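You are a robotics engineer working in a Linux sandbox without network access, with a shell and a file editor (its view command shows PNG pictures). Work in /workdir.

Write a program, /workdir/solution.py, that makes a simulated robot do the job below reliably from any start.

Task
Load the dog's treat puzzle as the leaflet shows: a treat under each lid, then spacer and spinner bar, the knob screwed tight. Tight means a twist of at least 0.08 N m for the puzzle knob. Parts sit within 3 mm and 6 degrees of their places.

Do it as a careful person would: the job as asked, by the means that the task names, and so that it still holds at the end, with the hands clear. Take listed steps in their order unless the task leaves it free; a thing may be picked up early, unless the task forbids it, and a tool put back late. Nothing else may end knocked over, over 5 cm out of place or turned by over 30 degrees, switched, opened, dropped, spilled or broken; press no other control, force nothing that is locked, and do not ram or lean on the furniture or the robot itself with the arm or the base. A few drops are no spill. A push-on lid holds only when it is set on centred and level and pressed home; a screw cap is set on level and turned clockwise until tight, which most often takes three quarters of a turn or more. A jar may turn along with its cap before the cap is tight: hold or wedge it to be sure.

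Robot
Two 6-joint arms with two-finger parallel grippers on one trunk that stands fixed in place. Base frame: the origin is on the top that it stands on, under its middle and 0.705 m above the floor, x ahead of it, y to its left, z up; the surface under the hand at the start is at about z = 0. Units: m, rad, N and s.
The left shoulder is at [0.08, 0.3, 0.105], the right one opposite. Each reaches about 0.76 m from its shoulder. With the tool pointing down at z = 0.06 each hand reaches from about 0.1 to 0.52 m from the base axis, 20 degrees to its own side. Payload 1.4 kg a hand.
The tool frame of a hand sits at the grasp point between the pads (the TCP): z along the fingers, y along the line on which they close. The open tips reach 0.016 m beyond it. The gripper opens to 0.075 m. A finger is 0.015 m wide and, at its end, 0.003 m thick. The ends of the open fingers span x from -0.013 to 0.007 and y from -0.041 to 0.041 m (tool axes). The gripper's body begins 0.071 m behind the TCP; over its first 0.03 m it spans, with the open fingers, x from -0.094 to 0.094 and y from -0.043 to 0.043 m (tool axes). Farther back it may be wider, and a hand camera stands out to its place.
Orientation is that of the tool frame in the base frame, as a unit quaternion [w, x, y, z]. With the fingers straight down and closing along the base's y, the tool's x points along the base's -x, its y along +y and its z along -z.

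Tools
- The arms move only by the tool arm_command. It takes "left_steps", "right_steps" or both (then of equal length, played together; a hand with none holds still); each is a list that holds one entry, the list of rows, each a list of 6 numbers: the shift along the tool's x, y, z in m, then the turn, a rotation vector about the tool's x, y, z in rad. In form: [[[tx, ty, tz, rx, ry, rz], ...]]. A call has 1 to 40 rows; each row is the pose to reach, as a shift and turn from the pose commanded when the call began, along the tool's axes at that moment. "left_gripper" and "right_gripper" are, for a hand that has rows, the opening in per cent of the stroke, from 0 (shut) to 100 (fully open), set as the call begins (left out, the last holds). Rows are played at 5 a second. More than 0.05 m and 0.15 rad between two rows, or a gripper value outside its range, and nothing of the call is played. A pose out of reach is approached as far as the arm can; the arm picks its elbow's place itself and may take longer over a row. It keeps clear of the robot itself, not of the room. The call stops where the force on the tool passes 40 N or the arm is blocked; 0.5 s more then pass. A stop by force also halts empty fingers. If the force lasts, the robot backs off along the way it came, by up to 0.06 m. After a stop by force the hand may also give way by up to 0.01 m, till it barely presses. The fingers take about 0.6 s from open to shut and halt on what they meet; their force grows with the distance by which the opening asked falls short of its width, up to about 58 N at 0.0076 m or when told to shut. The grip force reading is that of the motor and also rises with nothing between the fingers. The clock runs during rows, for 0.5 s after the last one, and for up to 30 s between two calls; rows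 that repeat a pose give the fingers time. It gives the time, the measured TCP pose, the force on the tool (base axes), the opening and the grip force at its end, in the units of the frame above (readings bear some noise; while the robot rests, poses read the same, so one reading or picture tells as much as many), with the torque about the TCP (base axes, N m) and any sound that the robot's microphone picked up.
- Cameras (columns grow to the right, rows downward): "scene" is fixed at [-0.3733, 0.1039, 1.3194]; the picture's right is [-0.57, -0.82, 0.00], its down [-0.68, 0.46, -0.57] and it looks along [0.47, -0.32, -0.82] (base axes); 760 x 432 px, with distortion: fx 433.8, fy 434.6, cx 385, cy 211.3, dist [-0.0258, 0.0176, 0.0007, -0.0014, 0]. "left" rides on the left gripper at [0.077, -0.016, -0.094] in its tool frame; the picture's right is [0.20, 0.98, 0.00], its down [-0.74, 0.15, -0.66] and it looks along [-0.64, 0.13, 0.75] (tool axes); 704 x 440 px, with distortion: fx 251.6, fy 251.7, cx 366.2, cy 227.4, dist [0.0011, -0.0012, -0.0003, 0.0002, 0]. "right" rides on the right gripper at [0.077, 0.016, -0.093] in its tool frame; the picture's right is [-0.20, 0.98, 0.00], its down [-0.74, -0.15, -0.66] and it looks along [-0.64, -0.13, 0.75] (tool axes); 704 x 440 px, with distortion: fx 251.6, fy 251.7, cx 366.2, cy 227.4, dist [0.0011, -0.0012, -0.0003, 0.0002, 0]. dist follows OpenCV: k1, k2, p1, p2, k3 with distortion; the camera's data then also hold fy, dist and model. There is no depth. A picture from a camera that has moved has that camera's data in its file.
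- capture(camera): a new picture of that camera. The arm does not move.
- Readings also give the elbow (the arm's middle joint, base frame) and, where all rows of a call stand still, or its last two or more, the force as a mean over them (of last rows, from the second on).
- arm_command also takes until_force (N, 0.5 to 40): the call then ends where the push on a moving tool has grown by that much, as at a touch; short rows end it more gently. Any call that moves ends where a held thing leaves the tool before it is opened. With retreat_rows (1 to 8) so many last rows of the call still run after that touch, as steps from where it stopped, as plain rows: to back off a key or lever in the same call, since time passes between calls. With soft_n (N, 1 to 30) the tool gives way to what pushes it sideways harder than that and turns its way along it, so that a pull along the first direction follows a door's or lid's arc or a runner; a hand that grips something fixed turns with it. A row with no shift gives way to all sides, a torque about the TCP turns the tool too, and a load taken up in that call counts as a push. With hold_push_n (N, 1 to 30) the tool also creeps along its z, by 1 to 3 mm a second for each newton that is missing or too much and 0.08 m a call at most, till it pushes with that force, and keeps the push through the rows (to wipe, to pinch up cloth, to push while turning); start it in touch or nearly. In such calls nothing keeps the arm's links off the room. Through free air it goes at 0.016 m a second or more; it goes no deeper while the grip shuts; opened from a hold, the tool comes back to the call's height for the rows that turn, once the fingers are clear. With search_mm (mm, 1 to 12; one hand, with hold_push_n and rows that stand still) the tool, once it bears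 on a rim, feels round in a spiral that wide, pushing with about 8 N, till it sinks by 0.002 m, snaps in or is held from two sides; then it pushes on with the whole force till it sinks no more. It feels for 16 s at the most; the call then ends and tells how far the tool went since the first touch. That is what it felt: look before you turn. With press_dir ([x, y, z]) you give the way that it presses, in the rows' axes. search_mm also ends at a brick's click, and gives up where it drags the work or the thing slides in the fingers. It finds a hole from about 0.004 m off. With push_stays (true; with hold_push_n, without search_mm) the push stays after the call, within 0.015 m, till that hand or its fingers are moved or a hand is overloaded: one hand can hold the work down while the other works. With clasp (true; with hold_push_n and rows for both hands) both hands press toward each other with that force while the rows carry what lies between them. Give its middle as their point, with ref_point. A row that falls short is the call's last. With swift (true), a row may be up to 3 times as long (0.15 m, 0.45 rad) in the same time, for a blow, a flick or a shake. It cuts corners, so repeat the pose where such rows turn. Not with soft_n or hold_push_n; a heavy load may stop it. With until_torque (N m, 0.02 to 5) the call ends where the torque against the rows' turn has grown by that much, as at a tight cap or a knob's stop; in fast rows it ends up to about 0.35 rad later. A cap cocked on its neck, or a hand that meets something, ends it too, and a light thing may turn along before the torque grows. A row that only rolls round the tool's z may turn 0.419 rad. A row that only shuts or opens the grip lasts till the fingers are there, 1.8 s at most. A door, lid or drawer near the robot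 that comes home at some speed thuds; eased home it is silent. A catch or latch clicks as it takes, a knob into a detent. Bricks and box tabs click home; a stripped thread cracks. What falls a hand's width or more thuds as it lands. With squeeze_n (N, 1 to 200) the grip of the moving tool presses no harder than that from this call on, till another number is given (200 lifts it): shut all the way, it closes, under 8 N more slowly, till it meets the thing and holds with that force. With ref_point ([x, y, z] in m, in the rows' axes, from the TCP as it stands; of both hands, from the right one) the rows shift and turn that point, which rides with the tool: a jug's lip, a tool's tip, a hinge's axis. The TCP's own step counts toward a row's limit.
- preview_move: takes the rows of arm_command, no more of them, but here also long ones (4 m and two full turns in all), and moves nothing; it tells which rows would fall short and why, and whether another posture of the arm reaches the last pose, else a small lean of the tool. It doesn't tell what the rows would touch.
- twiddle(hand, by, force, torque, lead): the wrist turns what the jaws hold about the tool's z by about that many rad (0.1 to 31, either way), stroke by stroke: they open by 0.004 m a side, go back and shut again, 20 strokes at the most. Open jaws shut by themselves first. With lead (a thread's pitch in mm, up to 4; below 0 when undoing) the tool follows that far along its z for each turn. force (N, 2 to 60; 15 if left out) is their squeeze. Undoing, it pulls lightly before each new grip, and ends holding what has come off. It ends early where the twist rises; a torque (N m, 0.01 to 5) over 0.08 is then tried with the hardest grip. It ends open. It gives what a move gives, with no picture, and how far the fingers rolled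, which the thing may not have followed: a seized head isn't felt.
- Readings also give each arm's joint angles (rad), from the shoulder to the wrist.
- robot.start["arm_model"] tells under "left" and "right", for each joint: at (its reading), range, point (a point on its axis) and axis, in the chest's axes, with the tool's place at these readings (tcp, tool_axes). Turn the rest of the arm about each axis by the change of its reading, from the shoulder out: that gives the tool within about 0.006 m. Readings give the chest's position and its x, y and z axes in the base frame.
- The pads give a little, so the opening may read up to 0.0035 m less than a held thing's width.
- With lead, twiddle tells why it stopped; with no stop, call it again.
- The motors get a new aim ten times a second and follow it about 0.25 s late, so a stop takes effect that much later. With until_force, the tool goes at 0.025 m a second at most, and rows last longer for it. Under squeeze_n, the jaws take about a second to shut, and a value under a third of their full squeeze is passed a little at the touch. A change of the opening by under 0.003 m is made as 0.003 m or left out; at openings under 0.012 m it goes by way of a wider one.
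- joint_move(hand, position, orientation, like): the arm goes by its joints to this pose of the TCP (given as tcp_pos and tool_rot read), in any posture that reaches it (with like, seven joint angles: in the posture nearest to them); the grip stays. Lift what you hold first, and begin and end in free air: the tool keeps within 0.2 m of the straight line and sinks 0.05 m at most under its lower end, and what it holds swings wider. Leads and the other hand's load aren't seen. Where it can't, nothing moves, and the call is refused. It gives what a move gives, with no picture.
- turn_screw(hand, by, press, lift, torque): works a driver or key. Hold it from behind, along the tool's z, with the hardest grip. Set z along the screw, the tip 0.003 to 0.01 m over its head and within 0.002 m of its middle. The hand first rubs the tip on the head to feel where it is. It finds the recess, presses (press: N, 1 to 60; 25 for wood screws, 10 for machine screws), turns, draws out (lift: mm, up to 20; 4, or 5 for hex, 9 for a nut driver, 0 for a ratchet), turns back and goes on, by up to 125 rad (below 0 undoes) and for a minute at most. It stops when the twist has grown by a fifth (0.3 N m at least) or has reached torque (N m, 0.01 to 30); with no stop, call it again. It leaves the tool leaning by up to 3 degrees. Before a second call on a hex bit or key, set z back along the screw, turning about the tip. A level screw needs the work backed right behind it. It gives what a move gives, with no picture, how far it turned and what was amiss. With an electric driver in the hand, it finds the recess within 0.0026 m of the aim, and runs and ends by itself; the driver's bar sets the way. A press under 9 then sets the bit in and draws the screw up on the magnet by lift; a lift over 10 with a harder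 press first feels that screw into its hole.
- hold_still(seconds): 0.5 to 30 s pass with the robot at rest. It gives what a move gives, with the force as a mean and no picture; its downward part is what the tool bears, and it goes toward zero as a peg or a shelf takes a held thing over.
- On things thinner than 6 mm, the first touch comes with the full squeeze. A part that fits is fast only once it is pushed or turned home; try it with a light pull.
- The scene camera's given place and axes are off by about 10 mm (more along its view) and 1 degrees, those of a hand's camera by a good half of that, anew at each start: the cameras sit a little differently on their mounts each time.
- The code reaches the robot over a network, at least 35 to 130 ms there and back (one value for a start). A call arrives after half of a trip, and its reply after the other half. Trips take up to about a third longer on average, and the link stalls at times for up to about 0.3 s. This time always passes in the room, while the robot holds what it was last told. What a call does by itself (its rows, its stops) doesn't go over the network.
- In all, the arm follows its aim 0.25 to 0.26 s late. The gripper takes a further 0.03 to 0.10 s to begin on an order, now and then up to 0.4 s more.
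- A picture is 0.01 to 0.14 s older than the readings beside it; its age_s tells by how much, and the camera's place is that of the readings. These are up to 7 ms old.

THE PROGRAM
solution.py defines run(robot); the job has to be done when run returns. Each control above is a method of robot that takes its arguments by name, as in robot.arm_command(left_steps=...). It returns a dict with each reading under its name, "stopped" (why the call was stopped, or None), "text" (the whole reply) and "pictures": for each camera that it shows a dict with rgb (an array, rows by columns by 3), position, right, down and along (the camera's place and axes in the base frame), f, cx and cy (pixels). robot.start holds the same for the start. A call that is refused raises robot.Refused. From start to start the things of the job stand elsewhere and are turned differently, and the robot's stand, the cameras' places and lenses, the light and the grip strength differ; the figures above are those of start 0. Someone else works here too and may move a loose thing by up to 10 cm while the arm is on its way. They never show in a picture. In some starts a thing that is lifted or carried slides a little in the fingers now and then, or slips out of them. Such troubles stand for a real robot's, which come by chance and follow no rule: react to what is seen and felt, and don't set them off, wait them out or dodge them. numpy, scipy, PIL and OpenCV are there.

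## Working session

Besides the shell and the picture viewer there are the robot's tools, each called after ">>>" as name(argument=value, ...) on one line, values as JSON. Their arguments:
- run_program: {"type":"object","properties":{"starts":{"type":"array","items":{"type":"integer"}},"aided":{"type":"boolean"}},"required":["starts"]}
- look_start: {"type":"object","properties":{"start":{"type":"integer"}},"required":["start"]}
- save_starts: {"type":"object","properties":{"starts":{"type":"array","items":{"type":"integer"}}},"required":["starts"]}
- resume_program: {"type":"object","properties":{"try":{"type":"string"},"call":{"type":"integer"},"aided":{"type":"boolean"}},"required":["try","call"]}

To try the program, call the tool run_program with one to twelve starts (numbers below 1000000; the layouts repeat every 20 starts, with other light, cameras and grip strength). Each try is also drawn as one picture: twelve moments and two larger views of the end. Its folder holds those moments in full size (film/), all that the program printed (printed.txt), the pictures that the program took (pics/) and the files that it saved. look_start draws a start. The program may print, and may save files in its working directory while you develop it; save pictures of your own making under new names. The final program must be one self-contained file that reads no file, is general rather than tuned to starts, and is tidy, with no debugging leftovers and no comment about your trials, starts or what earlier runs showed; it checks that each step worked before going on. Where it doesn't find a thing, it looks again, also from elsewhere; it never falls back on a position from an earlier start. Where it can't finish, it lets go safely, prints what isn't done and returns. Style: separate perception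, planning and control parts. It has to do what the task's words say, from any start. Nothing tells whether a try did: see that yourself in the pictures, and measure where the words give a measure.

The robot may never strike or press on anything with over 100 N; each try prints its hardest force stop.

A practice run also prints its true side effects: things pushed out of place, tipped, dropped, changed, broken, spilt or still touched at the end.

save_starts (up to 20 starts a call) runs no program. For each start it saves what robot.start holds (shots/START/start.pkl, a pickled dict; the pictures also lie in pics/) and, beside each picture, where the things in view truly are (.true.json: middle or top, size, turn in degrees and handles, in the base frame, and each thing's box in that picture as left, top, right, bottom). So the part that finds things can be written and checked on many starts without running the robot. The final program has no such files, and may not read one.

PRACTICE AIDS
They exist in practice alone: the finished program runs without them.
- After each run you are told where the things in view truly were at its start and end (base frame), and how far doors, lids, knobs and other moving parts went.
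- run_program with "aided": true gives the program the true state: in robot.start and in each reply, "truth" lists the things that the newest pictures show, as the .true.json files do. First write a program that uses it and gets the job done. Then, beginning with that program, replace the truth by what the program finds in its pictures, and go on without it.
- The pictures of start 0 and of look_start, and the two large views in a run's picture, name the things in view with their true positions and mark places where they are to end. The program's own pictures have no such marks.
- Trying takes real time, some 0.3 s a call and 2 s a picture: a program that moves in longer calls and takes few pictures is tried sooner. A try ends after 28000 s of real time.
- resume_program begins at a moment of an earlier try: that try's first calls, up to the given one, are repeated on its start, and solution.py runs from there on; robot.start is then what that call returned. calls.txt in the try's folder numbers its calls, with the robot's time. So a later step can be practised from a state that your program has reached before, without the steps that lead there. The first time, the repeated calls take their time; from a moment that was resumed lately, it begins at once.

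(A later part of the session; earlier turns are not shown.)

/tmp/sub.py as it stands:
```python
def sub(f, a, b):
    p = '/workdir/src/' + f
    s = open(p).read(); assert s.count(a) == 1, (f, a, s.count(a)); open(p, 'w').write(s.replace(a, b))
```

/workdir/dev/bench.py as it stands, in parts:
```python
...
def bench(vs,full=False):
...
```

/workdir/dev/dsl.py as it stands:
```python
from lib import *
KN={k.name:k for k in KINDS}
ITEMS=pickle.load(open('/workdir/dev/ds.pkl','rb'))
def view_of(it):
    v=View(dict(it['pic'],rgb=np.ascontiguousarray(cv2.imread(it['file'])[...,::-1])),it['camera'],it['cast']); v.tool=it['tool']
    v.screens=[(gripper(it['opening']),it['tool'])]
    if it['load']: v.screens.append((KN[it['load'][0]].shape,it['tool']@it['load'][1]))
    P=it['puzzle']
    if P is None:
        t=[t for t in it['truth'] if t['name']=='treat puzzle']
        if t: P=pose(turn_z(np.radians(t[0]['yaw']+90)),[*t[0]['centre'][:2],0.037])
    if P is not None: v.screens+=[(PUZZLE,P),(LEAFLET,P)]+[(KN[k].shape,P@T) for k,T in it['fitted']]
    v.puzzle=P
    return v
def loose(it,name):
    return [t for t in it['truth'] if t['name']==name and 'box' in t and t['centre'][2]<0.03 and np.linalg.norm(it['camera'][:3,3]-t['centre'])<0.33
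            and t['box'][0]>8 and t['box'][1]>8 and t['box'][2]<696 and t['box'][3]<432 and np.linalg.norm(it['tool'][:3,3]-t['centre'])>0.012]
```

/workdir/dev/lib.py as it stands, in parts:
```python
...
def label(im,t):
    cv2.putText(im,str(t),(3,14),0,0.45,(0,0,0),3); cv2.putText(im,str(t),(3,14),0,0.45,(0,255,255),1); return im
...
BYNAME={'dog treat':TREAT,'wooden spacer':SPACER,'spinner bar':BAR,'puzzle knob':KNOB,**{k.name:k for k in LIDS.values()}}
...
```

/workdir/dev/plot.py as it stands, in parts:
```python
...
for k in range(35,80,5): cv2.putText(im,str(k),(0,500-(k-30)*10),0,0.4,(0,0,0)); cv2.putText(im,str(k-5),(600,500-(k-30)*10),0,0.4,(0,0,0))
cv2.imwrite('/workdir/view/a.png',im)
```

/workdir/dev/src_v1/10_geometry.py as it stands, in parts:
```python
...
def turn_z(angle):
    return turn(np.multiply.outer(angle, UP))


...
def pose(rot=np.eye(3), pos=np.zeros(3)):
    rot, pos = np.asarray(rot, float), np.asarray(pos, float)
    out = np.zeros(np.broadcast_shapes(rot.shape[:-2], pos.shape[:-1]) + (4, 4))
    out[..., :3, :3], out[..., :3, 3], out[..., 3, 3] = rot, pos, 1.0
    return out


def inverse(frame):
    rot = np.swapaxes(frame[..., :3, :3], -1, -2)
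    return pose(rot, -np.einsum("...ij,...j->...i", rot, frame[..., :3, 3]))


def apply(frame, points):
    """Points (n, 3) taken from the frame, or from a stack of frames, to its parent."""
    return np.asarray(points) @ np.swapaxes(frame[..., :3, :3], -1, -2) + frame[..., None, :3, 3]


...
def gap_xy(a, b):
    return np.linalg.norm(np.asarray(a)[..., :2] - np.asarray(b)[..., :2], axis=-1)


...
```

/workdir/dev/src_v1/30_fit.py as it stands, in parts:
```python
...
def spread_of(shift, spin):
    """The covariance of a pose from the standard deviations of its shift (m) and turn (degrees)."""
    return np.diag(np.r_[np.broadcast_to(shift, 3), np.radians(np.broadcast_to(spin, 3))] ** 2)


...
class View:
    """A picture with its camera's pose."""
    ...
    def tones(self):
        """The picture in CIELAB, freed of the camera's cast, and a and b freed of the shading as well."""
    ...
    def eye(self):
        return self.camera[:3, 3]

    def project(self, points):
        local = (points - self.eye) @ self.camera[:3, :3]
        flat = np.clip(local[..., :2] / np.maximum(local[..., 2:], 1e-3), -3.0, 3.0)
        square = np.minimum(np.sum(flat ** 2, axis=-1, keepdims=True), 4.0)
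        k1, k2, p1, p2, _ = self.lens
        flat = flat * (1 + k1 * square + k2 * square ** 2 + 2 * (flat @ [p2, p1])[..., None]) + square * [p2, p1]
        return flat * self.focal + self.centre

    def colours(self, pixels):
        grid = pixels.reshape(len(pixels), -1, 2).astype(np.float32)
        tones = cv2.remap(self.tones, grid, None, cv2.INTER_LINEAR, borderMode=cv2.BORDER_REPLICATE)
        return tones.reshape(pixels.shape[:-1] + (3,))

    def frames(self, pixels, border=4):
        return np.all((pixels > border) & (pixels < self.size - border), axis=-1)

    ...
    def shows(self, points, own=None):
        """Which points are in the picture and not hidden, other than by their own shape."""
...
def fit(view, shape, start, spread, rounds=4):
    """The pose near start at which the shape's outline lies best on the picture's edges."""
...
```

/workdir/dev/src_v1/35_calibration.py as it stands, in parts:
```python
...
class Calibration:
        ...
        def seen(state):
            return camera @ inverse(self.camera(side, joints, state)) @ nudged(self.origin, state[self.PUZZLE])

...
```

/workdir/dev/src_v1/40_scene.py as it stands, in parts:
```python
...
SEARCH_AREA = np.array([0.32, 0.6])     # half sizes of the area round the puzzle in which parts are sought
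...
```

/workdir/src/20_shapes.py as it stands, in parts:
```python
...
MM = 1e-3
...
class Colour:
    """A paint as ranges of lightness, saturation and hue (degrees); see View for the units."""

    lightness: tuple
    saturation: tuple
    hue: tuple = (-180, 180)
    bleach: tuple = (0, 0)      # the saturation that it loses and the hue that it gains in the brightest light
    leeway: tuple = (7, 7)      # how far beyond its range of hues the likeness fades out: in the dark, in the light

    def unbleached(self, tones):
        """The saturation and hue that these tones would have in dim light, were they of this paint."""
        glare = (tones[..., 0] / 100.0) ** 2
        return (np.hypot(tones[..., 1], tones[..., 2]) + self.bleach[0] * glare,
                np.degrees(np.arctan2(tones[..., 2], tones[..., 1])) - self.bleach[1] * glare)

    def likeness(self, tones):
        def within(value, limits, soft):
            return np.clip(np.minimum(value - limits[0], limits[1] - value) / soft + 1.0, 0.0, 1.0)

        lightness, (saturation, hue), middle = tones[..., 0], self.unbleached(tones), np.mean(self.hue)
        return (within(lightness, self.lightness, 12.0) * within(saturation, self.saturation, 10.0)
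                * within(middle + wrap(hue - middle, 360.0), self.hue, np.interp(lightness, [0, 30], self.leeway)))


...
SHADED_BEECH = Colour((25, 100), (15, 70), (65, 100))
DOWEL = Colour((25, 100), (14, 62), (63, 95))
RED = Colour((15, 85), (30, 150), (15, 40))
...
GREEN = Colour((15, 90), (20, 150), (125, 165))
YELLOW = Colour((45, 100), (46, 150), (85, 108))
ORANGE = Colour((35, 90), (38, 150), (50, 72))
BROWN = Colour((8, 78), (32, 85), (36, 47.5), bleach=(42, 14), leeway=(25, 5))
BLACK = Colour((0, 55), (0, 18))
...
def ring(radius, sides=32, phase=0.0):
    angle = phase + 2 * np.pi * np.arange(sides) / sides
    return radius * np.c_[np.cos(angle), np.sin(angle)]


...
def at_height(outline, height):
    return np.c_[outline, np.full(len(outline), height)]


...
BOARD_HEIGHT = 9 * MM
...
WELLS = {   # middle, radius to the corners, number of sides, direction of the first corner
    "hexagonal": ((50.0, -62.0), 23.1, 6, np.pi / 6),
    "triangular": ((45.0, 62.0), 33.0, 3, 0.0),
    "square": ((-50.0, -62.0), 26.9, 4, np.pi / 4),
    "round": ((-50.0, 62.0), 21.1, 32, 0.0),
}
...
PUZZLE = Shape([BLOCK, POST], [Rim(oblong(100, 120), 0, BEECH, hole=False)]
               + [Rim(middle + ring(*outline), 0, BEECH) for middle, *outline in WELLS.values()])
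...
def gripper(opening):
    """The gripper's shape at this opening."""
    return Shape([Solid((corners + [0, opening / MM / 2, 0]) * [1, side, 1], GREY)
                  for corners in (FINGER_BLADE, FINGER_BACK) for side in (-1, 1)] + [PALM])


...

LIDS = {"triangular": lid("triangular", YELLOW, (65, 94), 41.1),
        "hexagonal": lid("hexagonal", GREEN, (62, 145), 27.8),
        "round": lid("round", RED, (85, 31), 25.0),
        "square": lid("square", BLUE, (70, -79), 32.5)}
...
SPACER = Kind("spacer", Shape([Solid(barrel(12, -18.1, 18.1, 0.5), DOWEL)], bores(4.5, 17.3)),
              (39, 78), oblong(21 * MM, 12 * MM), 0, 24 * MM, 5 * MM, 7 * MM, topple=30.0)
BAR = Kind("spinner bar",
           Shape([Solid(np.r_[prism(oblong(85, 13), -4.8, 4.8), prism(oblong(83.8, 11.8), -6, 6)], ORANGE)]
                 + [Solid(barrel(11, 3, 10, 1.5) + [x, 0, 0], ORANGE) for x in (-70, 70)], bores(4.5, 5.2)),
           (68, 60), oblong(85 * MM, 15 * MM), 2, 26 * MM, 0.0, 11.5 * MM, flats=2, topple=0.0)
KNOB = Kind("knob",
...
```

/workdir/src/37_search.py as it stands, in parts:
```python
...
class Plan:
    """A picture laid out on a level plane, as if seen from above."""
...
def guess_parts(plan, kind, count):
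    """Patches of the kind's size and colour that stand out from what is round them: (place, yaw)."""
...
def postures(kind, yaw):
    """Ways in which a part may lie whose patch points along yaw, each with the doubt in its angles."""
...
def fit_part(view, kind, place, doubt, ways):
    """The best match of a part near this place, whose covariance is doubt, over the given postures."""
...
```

```bash
cd /workdir/dev && export OMP_NUM_THREADS=1 OPENBLAS_NUM_THREADS=1; cat > b7.py <<'E'
"""other kinds lying loose, in pictures made brighter and darker"""
from dsl import *
from multiprocessing import Pool
g=np.array([0,15,30,60,90,120,150,180,215,255.]); r=np.array([0,33,62,109,152,191,222,242,252,255.]); x=np.arange(256.)
x3=np.interp(x,g,r); x17=np.sqrt(x*x3); LUTS={'x1':x,'x1.7':x17,'x3':x3,'/1.7':np.interp(x,x17,x)}
def samples(name):
    S=[]; seen=Counter()
    for k,it in enumerate(ITEMS):
        if it['puzzle'] is None or it['load']: continue
        for t in it['truth']:
            p=np.array(t['centre'])
            if t['name']==name and p[2]<0.03 and gap_xy(p,it['puzzle'][:3,3])>0.15 and 0.13<np.linalg.norm(it['camera'][:3,3]-p)<0.25 and np.linalg.norm(it['tool'][:3,3]-p)>0.03 and seen[it['start']]<3:
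                v=View(dict(it['pic'],rgb=np.zeros((440,704,3))),it['camera']); v.screens=[(gripper(it['opening']),it['tool'])]
                if v.frames(v.project(p[None]),40)[0] and v.shows(p+at_height(ring(0.012,4),0)).all(): S.append((k,p)); seen[it['start']]+=1
    return S
def one(job):
    name,k,p=job; kind=BYNAME[name]; it=ITEMS[k]; out=[]
    for lut in LUTS.values():
        v=view_of(it); v.rgb=(np.interp(v.rgb/v.cast,x,lut)*v.cast).clip(0,255).astype(np.uint8)
        plan=Plan(v,BOARD_HEIGHT/2+13.5*MM,3*MM,allowed=lambda q:np.all(np.abs(apply(inverse(v.puzzle),q)[:,:2])<SEARCH_AREA,axis=1))
        G=guess_parts(plan,kind,8); hit=[i for i,(q,y) in enumerate(G) if gap_xy(q,p)<(0.05 if kind is BAR else 0.03)]
        sup=0
        for i in hit[:2]:
            place,yaw=G[i]; ray=(place-v.eye)/(place[2]-v.eye[2]); place=v.eye+ray*(kind.foot+BOARD_HEIGHT/2-v.eye[2])
            sup=max(sup,fit_part(v,kind,place,np.outer(ray,ray)*(5.5*MM)**2+np.diag([5*MM,5*MM,2*MM])**2,postures(kind,yaw)).support)
        out.append((hit[0] if hit else 99,sup))
    return out
if __name__=='__main__':
  for name in sys.argv[1:] or BYNAME:
    S=samples(name)
    with Pool(2) as P: R=np.array(P.map(one,[(name,k,p) for k,p in S]))
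    print(name,len(S),' | '.join('%s rank<3 %.2f sup>.4 %.2f p10 %.2f'%(n,(R[:,i,0]<3).mean(),(R[:,i,1]>0.4).mean(),np.percentile(R[:,i,1],10)) for i,n in enumerate(LUTS)),flush=True)
E
time python b7.py 'wooden spacer' 'spinner bar' 'puzzle knob' 'triangular lid' 'round lid' 'square lid' 'hexagonal lid'
```

```text
wooden spacer 108 x1 rank<3 0.94 sup>.4 0.94 p10 0.68 | x1.7 rank<3 0.82 sup>.4 0.89 p10 0.24 | x3 rank<3 0.40 sup>.4 0.50 p10 0.00 | /1.7 rank<3 0.92 sup>.4 0.88 p10 0.32
spinner bar 91 x1 rank<3 0.78 sup>.4 0.81 p10 0.25 | x1.7 rank<3 0.64 sup>.4 0.63 p10 0.00 | x3 rank<3 0.33 sup>.4 0.10 p10 0.00 | /1.7 rank<3 0.73 sup>.4 0.74 p10 0.00
puzzle knob 93 x1 rank<3 1.00 sup>.4 0.98 p10 0.61 | x1.7 rank<3 1.00 sup>.4 0.99 p10 0.57 | x3 rank<3 0.99 sup>.4 0.98 p10 0.53 | /1.7 rank<3 1.00 sup>.4 0.99 p10 0.56
triangular lid 75 x1 rank<3 1.00 sup>.4 0.93 p10 0.47 | x1.7 rank<3 1.00 sup>.4 0.92 p10 0.45 | x3 rank<3 0.87 sup>.4 0.48 p10 0.00 | /1.7 rank<3 0.97 sup>.4 0.89 p10 0.40
round lid 96 x1 rank<3 1.00 sup>.4 1.00 p10 0.67 | x1.7 rank<3 1.00 sup>.4 0.98 p10 0.65 | x3 rank<3 0.99 sup>.4 0.92 p10 0.50 | /1.7 rank<3 1.00 sup>.4 0.99 p10 0.63
square lid 77 x1 rank<3 1.00 sup>.4 1.00 p10 0.69 | x1.7 rank<3 1.00 sup>.4 0.97 p10 0.68 | x3 rank<3 0.99 sup>.4 0.96 p10 0.58 | /1.7 rank<3 1.00 sup>.4 1.00 p10 0.69
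hexagonal lid 91 x1 rank<3 1.00 sup>.4 1.00 p10 0.69 | x1.7 rank<3 1.00 sup>.4 1.00 p10 0.66 | x3 rank<3 1.00 sup>.4 1.00 p10 0.53 | /1.7 rank<3 1.00 sup>.4 1.00 p10 0.70
real	3m41.439s
user	6m54.352s
sys	0m1.681s
```

```bash
cd /workdir/dev && export OMP_NUM_THREADS=1 OPENBLAS_NUM_THREADS=1; cat > plot2.py <<'E'
from b7 import *
f=lambda t:np.c_[t[:,0],np.hypot(t[:,1],t[:,2]),np.degrees(np.arctan2(t[:,2],t[:,1]))]
rows=[]
for name,col in [('wooden spacer',DOWEL),('spinner bar',ORANGE),('triangular lid',YELLOW)]:
    kind=BYNAME[name]; im=np.full((330,1200,3),255,np.uint8); pts=[]
    for it in ITEMS[:273]+ITEMS[273::3]:
        T=[t for t in it['truth'] if t['name']==name and np.linalg.norm(it['camera'][:3,3]-t['centre'])<0.28 and t['centre'][2]<0.03 and t.get('tilt',0)<8]
        if not T or it['load']: continue
        v=view_of(it); t=T[0]; p=np.array(t['centre'])
        if not v.shows(p[None])[0]: continue
        m=fit(v,kind.shape,pose(turn_z(np.radians(t['yaw'])),p),spread_of(6*MM,3))
        if m.support<0.4: continue
        if kind is SPACER: q=np.r_[at_height(ring(0.008,4),0.018),at_height(ring(0.007,4),0.0),[[0,0,-.01]]]
        elif kind is BAR: q=np.array([[x,y,.006] for x in(-.045,-.02,.02,.045) for y in (-.006,.006)])
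        else: q=at_height(ring(0.028,3,WELLS['triangular'][3]),-.005)
        q=apply(m.pose,q); q=q[v.shows(q)]
        if not len(q): continue
        pts+=[(1,x,(0,90,0)) for x in f(v.colours(v.project(q)[None])[0])]
        for n,c in[('x1.7',(0,160,255)),('x3',(200,120,255))]:
            w=view_of(it); w.rgb=(np.interp(w.rgb/w.cast,x,LUTS[n])*w.cast).clip(0,255).astype(np.uint8)
            pts+=[(0,x,c) for x in f(w.colours(w.project(q)[None])[0])]
    for _,y,c in sorted(pts,key=lambda p:p[0]):
        cv2.circle(im,(int(y[0]*5.8),int(330-(y[2]-40)*4)),1,c,-1); cv2.circle(im,(600+int(y[0]*5.8),int(330-y[1]*3.3)),1,c,-1)
    cv2.rectangle(im,(int(col.lightness[0]*5.8),330-(col.hue[0]-40)*4),(int(col.lightness[1]*5.8),330-(col.hue[1]-40)*4),(255,0,0))
    cv2.rectangle(im,(600+int(col.lightness[0]*5.8),int(330-col.saturation[0]*3.3)),(600+int(col.lightness[1]*5.8),int(330-col.saturation[1]*3.3)),(255,0,0))
    for k in range(0,101,10):
        for o in (0,600): cv2.putText(im,str(k),(o+int(k*5.8),325),0,0.4,(0,0,0))
        cv2.putText(im,str(k+40),(0,330-k*4),0,0.4,(0,0,0)); cv2.putText(im,str(k),(600,int(330-k*3.3)),0,0.4,(0,0,0))
    rows.append(label(im,'      '+name))
cv2.imwrite('/workdir/view/a.png',np.vstack(rows))
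E
time python plot2.py
```

```text
real	0m56.752s
user	0m56.536s
sys	0m0.880s
```

View /workdir/view/a.png

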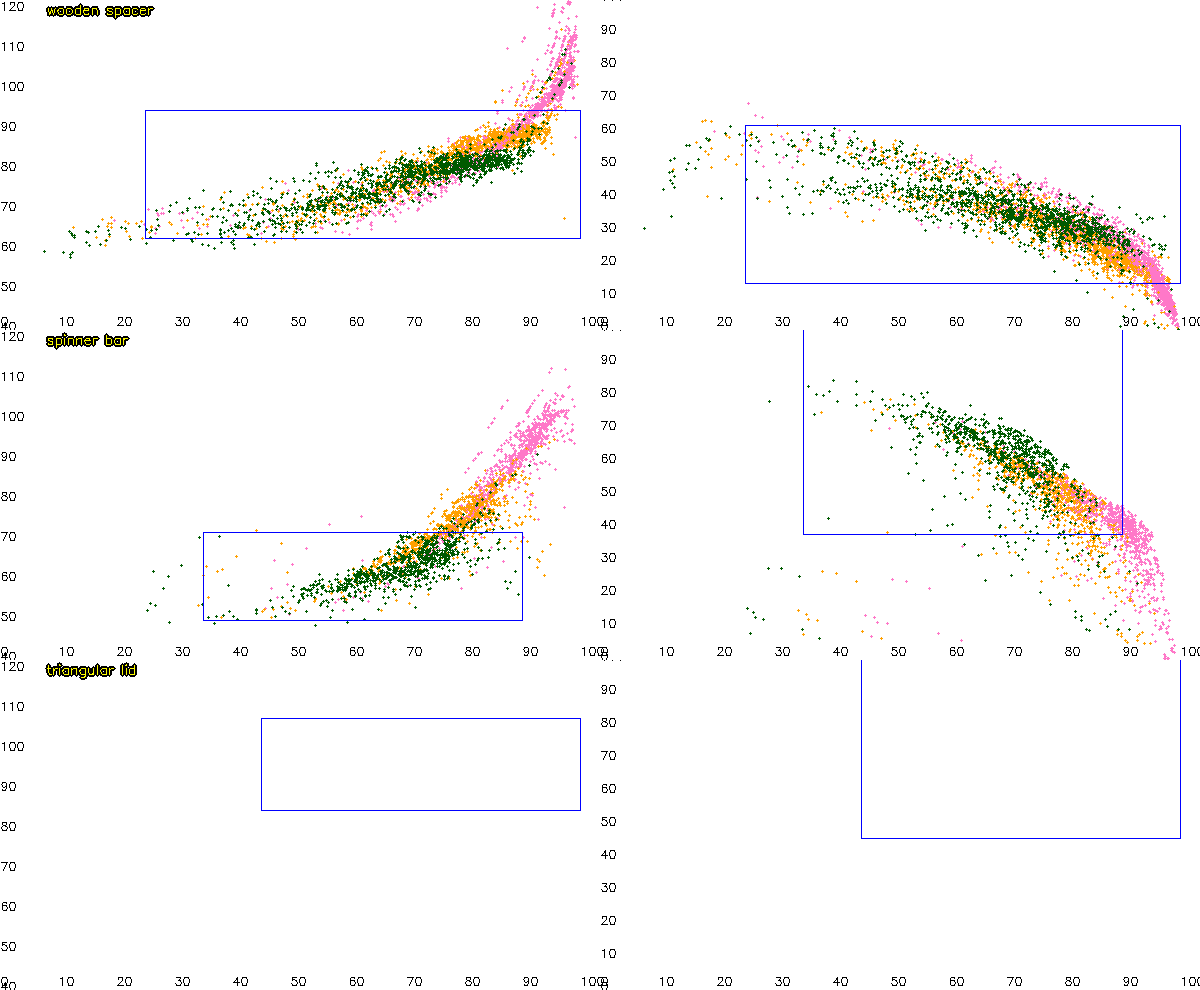

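```bash
cd /workdir/dev && export OMP_NUM_THREADS=1 OPENBLAS_NUM_THREADS=1; cp -r ../src src_v2; python - <<'E'
import sys; sys.path.insert(0,'/tmp')
from sub import sub
sub('20_shapes.py','''    bleach: tuple = (0, 0)      # the saturation that it loses and the hue that it gains in the brightest light
''','''    bleach: tuple = (0, 0, 1)   # the share of saturation lost and the hue gained in bright light, and how late
''')
sub('20_shapes.py','''        glare = (tones[..., 0] / 100.0) ** 2
        return (np.hypot(tones[..., 1], tones[..., 2]) + self.bleach[0] * glare,
                np.degrees(np.arctan2(tones[..., 2], tones[..., 1])) - self.bleach[1] * glare)
''','''        loss, gain, power = self.bleach
        glare = (tones[..., 0] / 100.0) ** power
        return (np.hypot(tones[..., 1], tones[..., 2]) / (1.0 - loss * glare),
                np.degrees(np.arctan2(tones[..., 2], tones[..., 1])) - gain * glare)
''')
sub('20_shapes.py','bleach=(42, 14)','bleach=(0.6, 14, 2)')
E
cat > b8.py <<'E'
from bench import *
bench([(((8,78),(32,85),(36,47.5),(k,14,2),(25,5)),(ps,41)) for k,ps in[(0.6,68),(0.5,68),(0.5,64)]],True)
E
python b8.py
cat > b9.py <<'E'
import b7
from b7 import *
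def run(name,vs):
    kind=BYNAME[name]; S=samples(name)
    H=[it for it in ITEMS if it['load'] and it['load'][0]==kind.name][::3]
    F=[it for it in ITEMS if any(k==kind.name for k,_ in it['fitted']) and not it['load']][::10] if kind is not SPACER else []
    ref=None
    for c,paint in vs:
        for s in kind.shape.solids:
            if s.colour is not DOWEL or kind is SPACER: s.colour=c
        kind.paint=paint
        with Pool(2) as P: R=np.array(P.map(one,[(name,k,p) for k,p in S]))
        print(c,paint,'\n   ',' | '.join('%s %.2f %.2f %.2f'%(n,(R[:,i,0]<3).mean(),(R[:,i,1]>0.4).mean(),np.median(R[:,i,1])) for i,n in enumerate(LUTS)),flush=True)
        M=[fit(view_of(it),kind.shape,it['tool']@it['load'][1],spread_of(1.5*MM,3)) for it in H]+[fit(view_of(it),kind.shape,it['puzzle']@dict(it['fitted'])[kind.name],spread_of(2*MM,4)) for it in F]
        ref=ref or M; su=np.array([m.support for m in M])
        print('    held',len(H),np.percentile(su[:len(H)],[2,10,50]),'fitted',len(F),len(F) and np.percentile(su[len(H):],[2,10,50]),'shift',np.percentile([1e3*np.linalg.norm((a.pose-b.pose)[:3,3]) for a,b in zip(M,ref)],[50,90,98]),flush=True)
if __name__=='__main__':
    run('spinner bar',[(ORANGE,(68,60)),(Colour((35,92),(45,150),(40,67),(0.6,50,5)),(74,55)),(Colour((35,92),(42,150),(40,66),(0.5,45,5)),(74,55))])
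    run('wooden spacer',[(DOWEL,(39,78)),(Colour((25,100),(18,70),(58,85),(0.6,20,4)),(43,73)),(Colour((25,100),(17,70),(60,90),(0.5,15,6)),(40,76))])
E
time python b9.py
```

```text
(((8, 78), (32, 85), (36, 47.5), (0.6, 14, 2), (25, 5)), (68, 41))  rank0 0.947 rank<3 0.985 | 88: 0.78 0.93
    true [0.42 0.48 0.61] 88 [0.48 0.58] off>3mm 5 | false [0.14 0.25 0.31]  >0.4: 0.002
(((8, 78), (32, 85), (36, 47.5), (0.5, 14, 2), (25, 5)), (68, 41))  rank0 0.951 rank<3 0.985 | 88: 0.74 0.93
    true [0.42 0.48 0.61] 88 [0.47 0.58] off>3mm 5 | false [0.14 0.25 0.31]  >0.4: 0.002
(((8, 78), (32, 85), (36, 47.5), (0.5, 14, 2), (25, 5)), (64, 41))  rank0 0.934 rank<3 0.985 | 88: 0.74 0.93
    true [0.42 0.48 0.61] 88 [0.48 0.58] off>3mm 5 | false [0.14 0.25 0.31]  >0.4: 0.003
Colour(lightness=(35, 90), saturation=(38, 150), hue=(50, 72), bleach=(0, 0, 1), leeway=(7, 7)) (68, 60) 
    x1 0.78 0.81 0.63 | x1.7 0.64 0.63 0.49 | x3 0.33 0.10 0.12 | /1.7 0.73 0.74 0.54
    held 82 [0.45 0.53 0.65] fitted 61 [0.   0.   0.61] shift [0. 0. 0.]
Colour(lightness=(35, 92), saturation=(45, 150), hue=(40, 67), bleach=(0.6, 50, 5), leeway=(7, 7)) (74, 55) 
    x1 0.88 0.85 0.67 | x1.7 0.86 0.86 0.66 | x3 0.79 0.77 0.62 | /1.7 0.75 0.78 0.56
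    held 82 [0.44 0.53 0.65] fitted 61 [0.   0.   0.63] shift [0.04 0.34 1.52]
Colour(lightness=(35, 92), saturation=(42, 150), hue=(40, 66), bleach=(0.5, 45, 5), leeway=(7, 7)) (74, 55) 
    x1 0.88 0.86 0.68 | x1.7 0.85 0.87 0.65 | x3 0.70 0.73 0.59 | /1.7 0.78 0.78 0.57
    held 82 [0.47 0.54 0.66] fitted 61 [0.   0.   0.63] shift [0.04 0.4  1.84]
Colour(lightness=(25, 100), saturation=(14, 62), hue=(63, 95), bleach=(0, 0, 1), leeway=(7, 7)) (39, 78) 
    x1 0.94 0.94 0.76 | x1.7 0.82 0.89 0.76 | x3 0.40 0.50 0.40 | /1.7 0.92 0.88 0.72
    held 71 [0.33 0.39 0.51] fitted 0 0 shift [0. 0. 0.]
Colour(lightness=(25, 100), saturation=(18, 70), hue=(58, 85), bleach=(0.6, 20, 4), leeway=(7, 7)) (43, 73) 
    x1 0.95 0.92 0.77 | x1.7 0.94 0.94 0.76 | x3 0.68 0.78 0.62 | /1.7 0.94 0.93 0.77
    held 71 [0.32 0.38 0.52] fitted 0 0 shift [0.01 0.22 0.56]
Colour(lightness=(25, 100), saturation=(17, 70), hue=(60, 90), bleach=(0.5, 15, 6), leeway=(7, 7)) (40, 76) 
    x1 0.94 0.93 0.79 | x1.7 0.94 0.91 0.76 | x3 0.61 0.74 0.61 | /1.7 0.94 0.91 0.78
    held 71 [0.32 0.39 0.52] fitted 0 0 shift [0.01 0.13 0.55]
real	3m47.064s
user	6m36.704s
sys	0m5.150s
```

```bash
cd /workdir/dev && export OMP_NUM_THREADS=1 OPENBLAS_NUM_THREADS=1; cat > b10.py <<'E'
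from b9 import *
NO=Colour((35,92),(44,150),(40,67),(0.6,50,5)); ND=Colour((25,100),(18,70),(58,85),(0.6,20,4))
def falses(job):
    name,k=job; kind=BYNAME[name]; it=ITEMS[k]; v=view_of(it)
    plan=Plan(v,BOARD_HEIGHT/2+13.5*MM,3*MM,allowed=lambda q:np.all(np.abs(apply(inverse(v.puzzle),q)[:,:2])<SEARCH_AREA,axis=1))
    own=[np.array(t['centre']) for t in it['truth'] if t['name']==name]; out=[0]
    for place,yaw in guess_parts(plan,kind,3):
        ray=(place-v.eye)/(place[2]-v.eye[2]); place=v.eye+ray*(kind.foot+BOARD_HEIGHT/2-v.eye[2])
        if any(gap_xy(place,o)<(0.09 if kind is BAR else 0.04) for o in own): continue
        m=fit_part(v,kind,place,np.outer(ray,ray)*(5.5*MM)**2+np.diag([5*MM,5*MM,2*MM])**2,postures(kind,yaw)); out.append(m.support*(m.share>0.5))
    return max(out)
K=[k for k,it in enumerate(ITEMS) if it['puzzle'] is not None and not it['load'] and gap_xy(it['tool'][:3,3],it['puzzle'][:3,3])>0.2][::6]
for name,vs in[('spinner bar',[(ORANGE,(68,60)),(NO,(74,55))]),('wooden spacer',[(DOWEL,(39,78)),(ND,(43,73))])]:
    kind=BYNAME[name]
    for c,paint in vs:
        for s in kind.shape.solids: s.colour=c
        kind.paint=paint
        with Pool(2) as P: R=np.array(P.map(falses,[(name,k) for k in K]))
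        print(name,len(K),'false',np.percentile(R,[50,90,98,100]),(R>0.4).mean(),flush=True)
H=[it for it in ITEMS if it['load'] and 'lid' in it['load'][0]][::6]; ref=None
for c in (DOWEL,ND):
    for k in LIDS.values(): k.shape.solids[2].colour=c
    M=[fit(view_of(it),KN[it['load'][0]].shape,it['tool']@it['load'][1],spread_of(1.5*MM,3)) for it in H]; ref=ref or M
    print('lids held',len(H),np.percentile([m.support for m in M],[2,10,50]),np.percentile([1e3*np.linalg.norm((a.pose-b.pose)[:3,3]) for a,b in zip(M,ref)],[50,90,98]),flush=True)
kind=LIDS['triangular']
S=samples('triangular lid')
for c,paint in[(YELLOW,(65,94)),(Colour((45,100),(46,150),(85,108),(0.6,6,12)),(68,93))]:
    for s in kind.shape.solids[:2]: s.colour=c
    kind.paint=paint
    with Pool(2) as P: R=np.array(P.map(one,[('triangular lid',k,p) for k,p in S]))
    print('yellow',' | '.join('%s %.2f %.2f %.2f'%(n,(R[:,i,0]<3).mean(),(R[:,i,1]>0.4).mean(),np.median(R[:,i,1])) for i,n in enumerate(LUTS)),flush=True)
Z=[it for it in ITEMS if it['puzzle'] is not None and gap_xy(it['tool'][:3,3],it['puzzle'][:3,3])<0.12][::30]
for n,lut in LUTS.items():
    su=[]
    for it in Z:
        v=view_of(it); v.rgb=(np.interp(v.rgb/v.cast,x,lut)*v.cast).clip(0,255).astype(np.uint8); su.append(fit(v,PUZZLE,it['puzzle'],spread_of(2*MM,1)).support)
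    print('puzzle',n,len(Z),np.percentile(su,[2,10,50]))
E
time python b10.py
```

```text
spinner bar 202 false [0.26 0.4  0.46 0.65] 0.10396039603960396
spinner bar 202 false [0.23 0.4  0.46 0.65] 0.11386138613861387
wooden spacer 202 false [0.28 0.43 0.54 0.66] 0.15841584158415842
wooden spacer 202 false [0.3  0.43 0.51 0.7 ] 0.1485148514851485
lids held 175 [0.63 0.69 0.81] [0. 0. 0.]
lids held 175 [0.62 0.69 0.81] [0.02 0.13 0.38]
yellow x1 1.00 0.93 0.79 | x1.7 1.00 0.92 0.76 | x3 0.87 0.57 0.47 | /1.7 0.97 0.91 0.74
yellow x1 1.00 0.93 0.81 | x1.7 1.00 0.92 0.81 | x3 1.00 0.92 0.72 | /1.7 0.97 0.91 0.74
puzzle x1 88 [0.53 0.61 0.73]
puzzle x1.7 88 [0.53 0.6  0.69]
puzzle x3 88 [0.18 0.31 0.56]
puzzle /1.7 88 [0.49 0.56 0.72]
real	2m53.670s
user	4m44.055s
sys	0m1.949s
```

```bash
cd /workdir/dev && python - <<'E'
import sys; sys.path.insert(0,'/tmp')
from sub import sub
sub('20_shapes.py','DOWEL = Colour((25, 100), (14, 62), (63, 95))','DOWEL = Colour((25, 100), (18, 70), (58, 85), bleach=(0.6, 20, 4))')
sub('20_shapes.py','YELLOW = Colour((45, 100), (46, 150), (85, 108))','YELLOW = Colour((45, 100), (46, 150), (85, 108), bleach=(0.6, 6, 12))')
sub('20_shapes.py','ORANGE = Colour((35, 90), (38, 150), (50, 72))','ORANGE = Colour((35, 92), (44, 150), (40, 67), bleach=(0.6, 50, 5))')
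sub('20_shapes.py','YELLOW, (65, 94)','YELLOW, (68, 93)')
sub('20_shapes.py','(39, 78), oblong','(43, 73), oblong')
sub('20_shapes.py','(68, 60), oblong','(74, 55), oblong')
sub('20_shapes.py','''    bleach: tuple = (0, 0, 1)   # the share of saturation lost and the hue gained in bright light, and how late
''','''    bleach: tuple = (0, 0, 1)   # share of saturation lost and hue gained in full light; power of lightness they go by
''')
E
cd /workdir; sed -n 10,62p src/20_shapes.py; dev/build.sh final; awk 'length>120' solution.py | wc -l; cd dev; timeout 500 python fake.py 3 2>&1 | tail -5; cd ..; dev/build.sh final
```

```text
@dataclass(frozen=True)
class Colour:
    """A paint as ranges of lightness, saturation and hue (degrees); see View for the units."""

    lightness: tuple
    saturation: tuple
    hue: tuple = (-180, 180)
    bleach: tuple = (0, 0, 1)   # share of saturation lost and hue gained in full light; power of lightness they go by
    leeway: tuple = (7, 7)      # how far beyond its range of hues the likeness fades out: in the dark, in the light

    def unbleached(self, tones):
        """The saturation and hue that these tones would have in dim light, were they of this paint."""
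        loss, gain, power = self.bleach
        glare = (tones[..., 0] / 100.0) ** power
        return (np.hypot(tones[..., 1], tones[..., 2]) / (1.0 - loss * glare),
                np.degrees(np.arctan2(tones[..., 2], tones[..., 1])) - gain * glare)

    def likeness(self, tones):
        def within(value, limits, soft):
            return np.clip(np.minimum(value - limits[0], limits[1] - value) / soft + 1.0, 0.0, 1.0)

        lightness, (saturation, hue), middle = tones[..., 0], self.unbleached(tones), np.mean(self.hue)
        return (within(lightness, self.lightness, 12.0) * within(saturation, self.saturation, 10.0)
                * within(middle + wrap(hue - middle, 360.0), self.hue, np.interp(lightness, [0, 30], self.leeway)))


class Lighter:
    """Stands in for a paint round a bore: whatever is much lighter than the darkest tone on the same line."""

    @staticmethod
    def likeness(tones):
        lightness, darkest = tones[..., 0], tones[..., 0].min(axis=-1, keepdims=True)
        return np.clip((lightness - darkest) / (4.0 + 0.2 * darkest) - 0.3, 0.0, 1.0)


BEECH = Colour((50, 100), (15, 55), (73, 98))
SHADED_BEECH = Colour((25, 100), (15, 70), (65, 100))
DOWEL = Colour((25, 100), (18, 70), (58, 85), bleach=(0.6, 20, 4))
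RED = Colour((15, 85), (30, 150), (15, 40))
BLUE = Colour((10, 85), (22, 150), (-105, -60))
GREEN = Colour((15, 90), (20, 150), (125, 165))
YELLOW = Colour((45, 100), (46, 150), (85, 108), bleach=(0.6, 6, 12))
ORANGE = Colour((35, 92), (44, 150), (40, 67), bleach=(0.6, 50, 5))
BROWN = Colour((8, 78), (32, 85), (36, 47.5), bleach=(0.6, 14, 2), leeway=(25, 5))
BLACK = Colour((0, 55), (0, 18))
GREY = Colour((0, 60), (0, 18))
STEEL = Colour((10, 100), (0, 70))
WHITE = Colour((45, 100), (0, 10))
TABLE = Colour((25, 85), (25, 80), (42, 78))


def ring(radius, sides=32, phase=0.0):
    angle = phase + 2 * np.pi * np.arange(sides) / sides
2318 solution.py
0
END 742 s, compute 64 s, 1 setbacks, 1 pecks
sim 742 s, compute 64 s, calls 428, pics 147, real 123
round lid [-49.63  61.6   10.5 ] yaw -105; treat [-51.01  63.28 -19.8 ] yaw -180; square lid [-49.93 -62.07  10.5 ] yaw -0; treat [ 48.49 -61.06 -19.8 ] yaw -1; triangular lid [45.44 63.03 10.5 ] yaw 120; treat [-50.65 -62.17 -19.8 ] yaw 90; hexagonal lid [ 50.84 -62.21  10.5 ] yaw -60; treat [ 43.16  62.36 -19.8 ] yaw 89; spacer [ 0.36  0.1  19.1 ] yaw 170; spinner bar [-0.32 -0.66 43.2 ] yaw -90; knob [-0.04 -0.48 57.2 ] yaw 95; 2318 solution.py
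```

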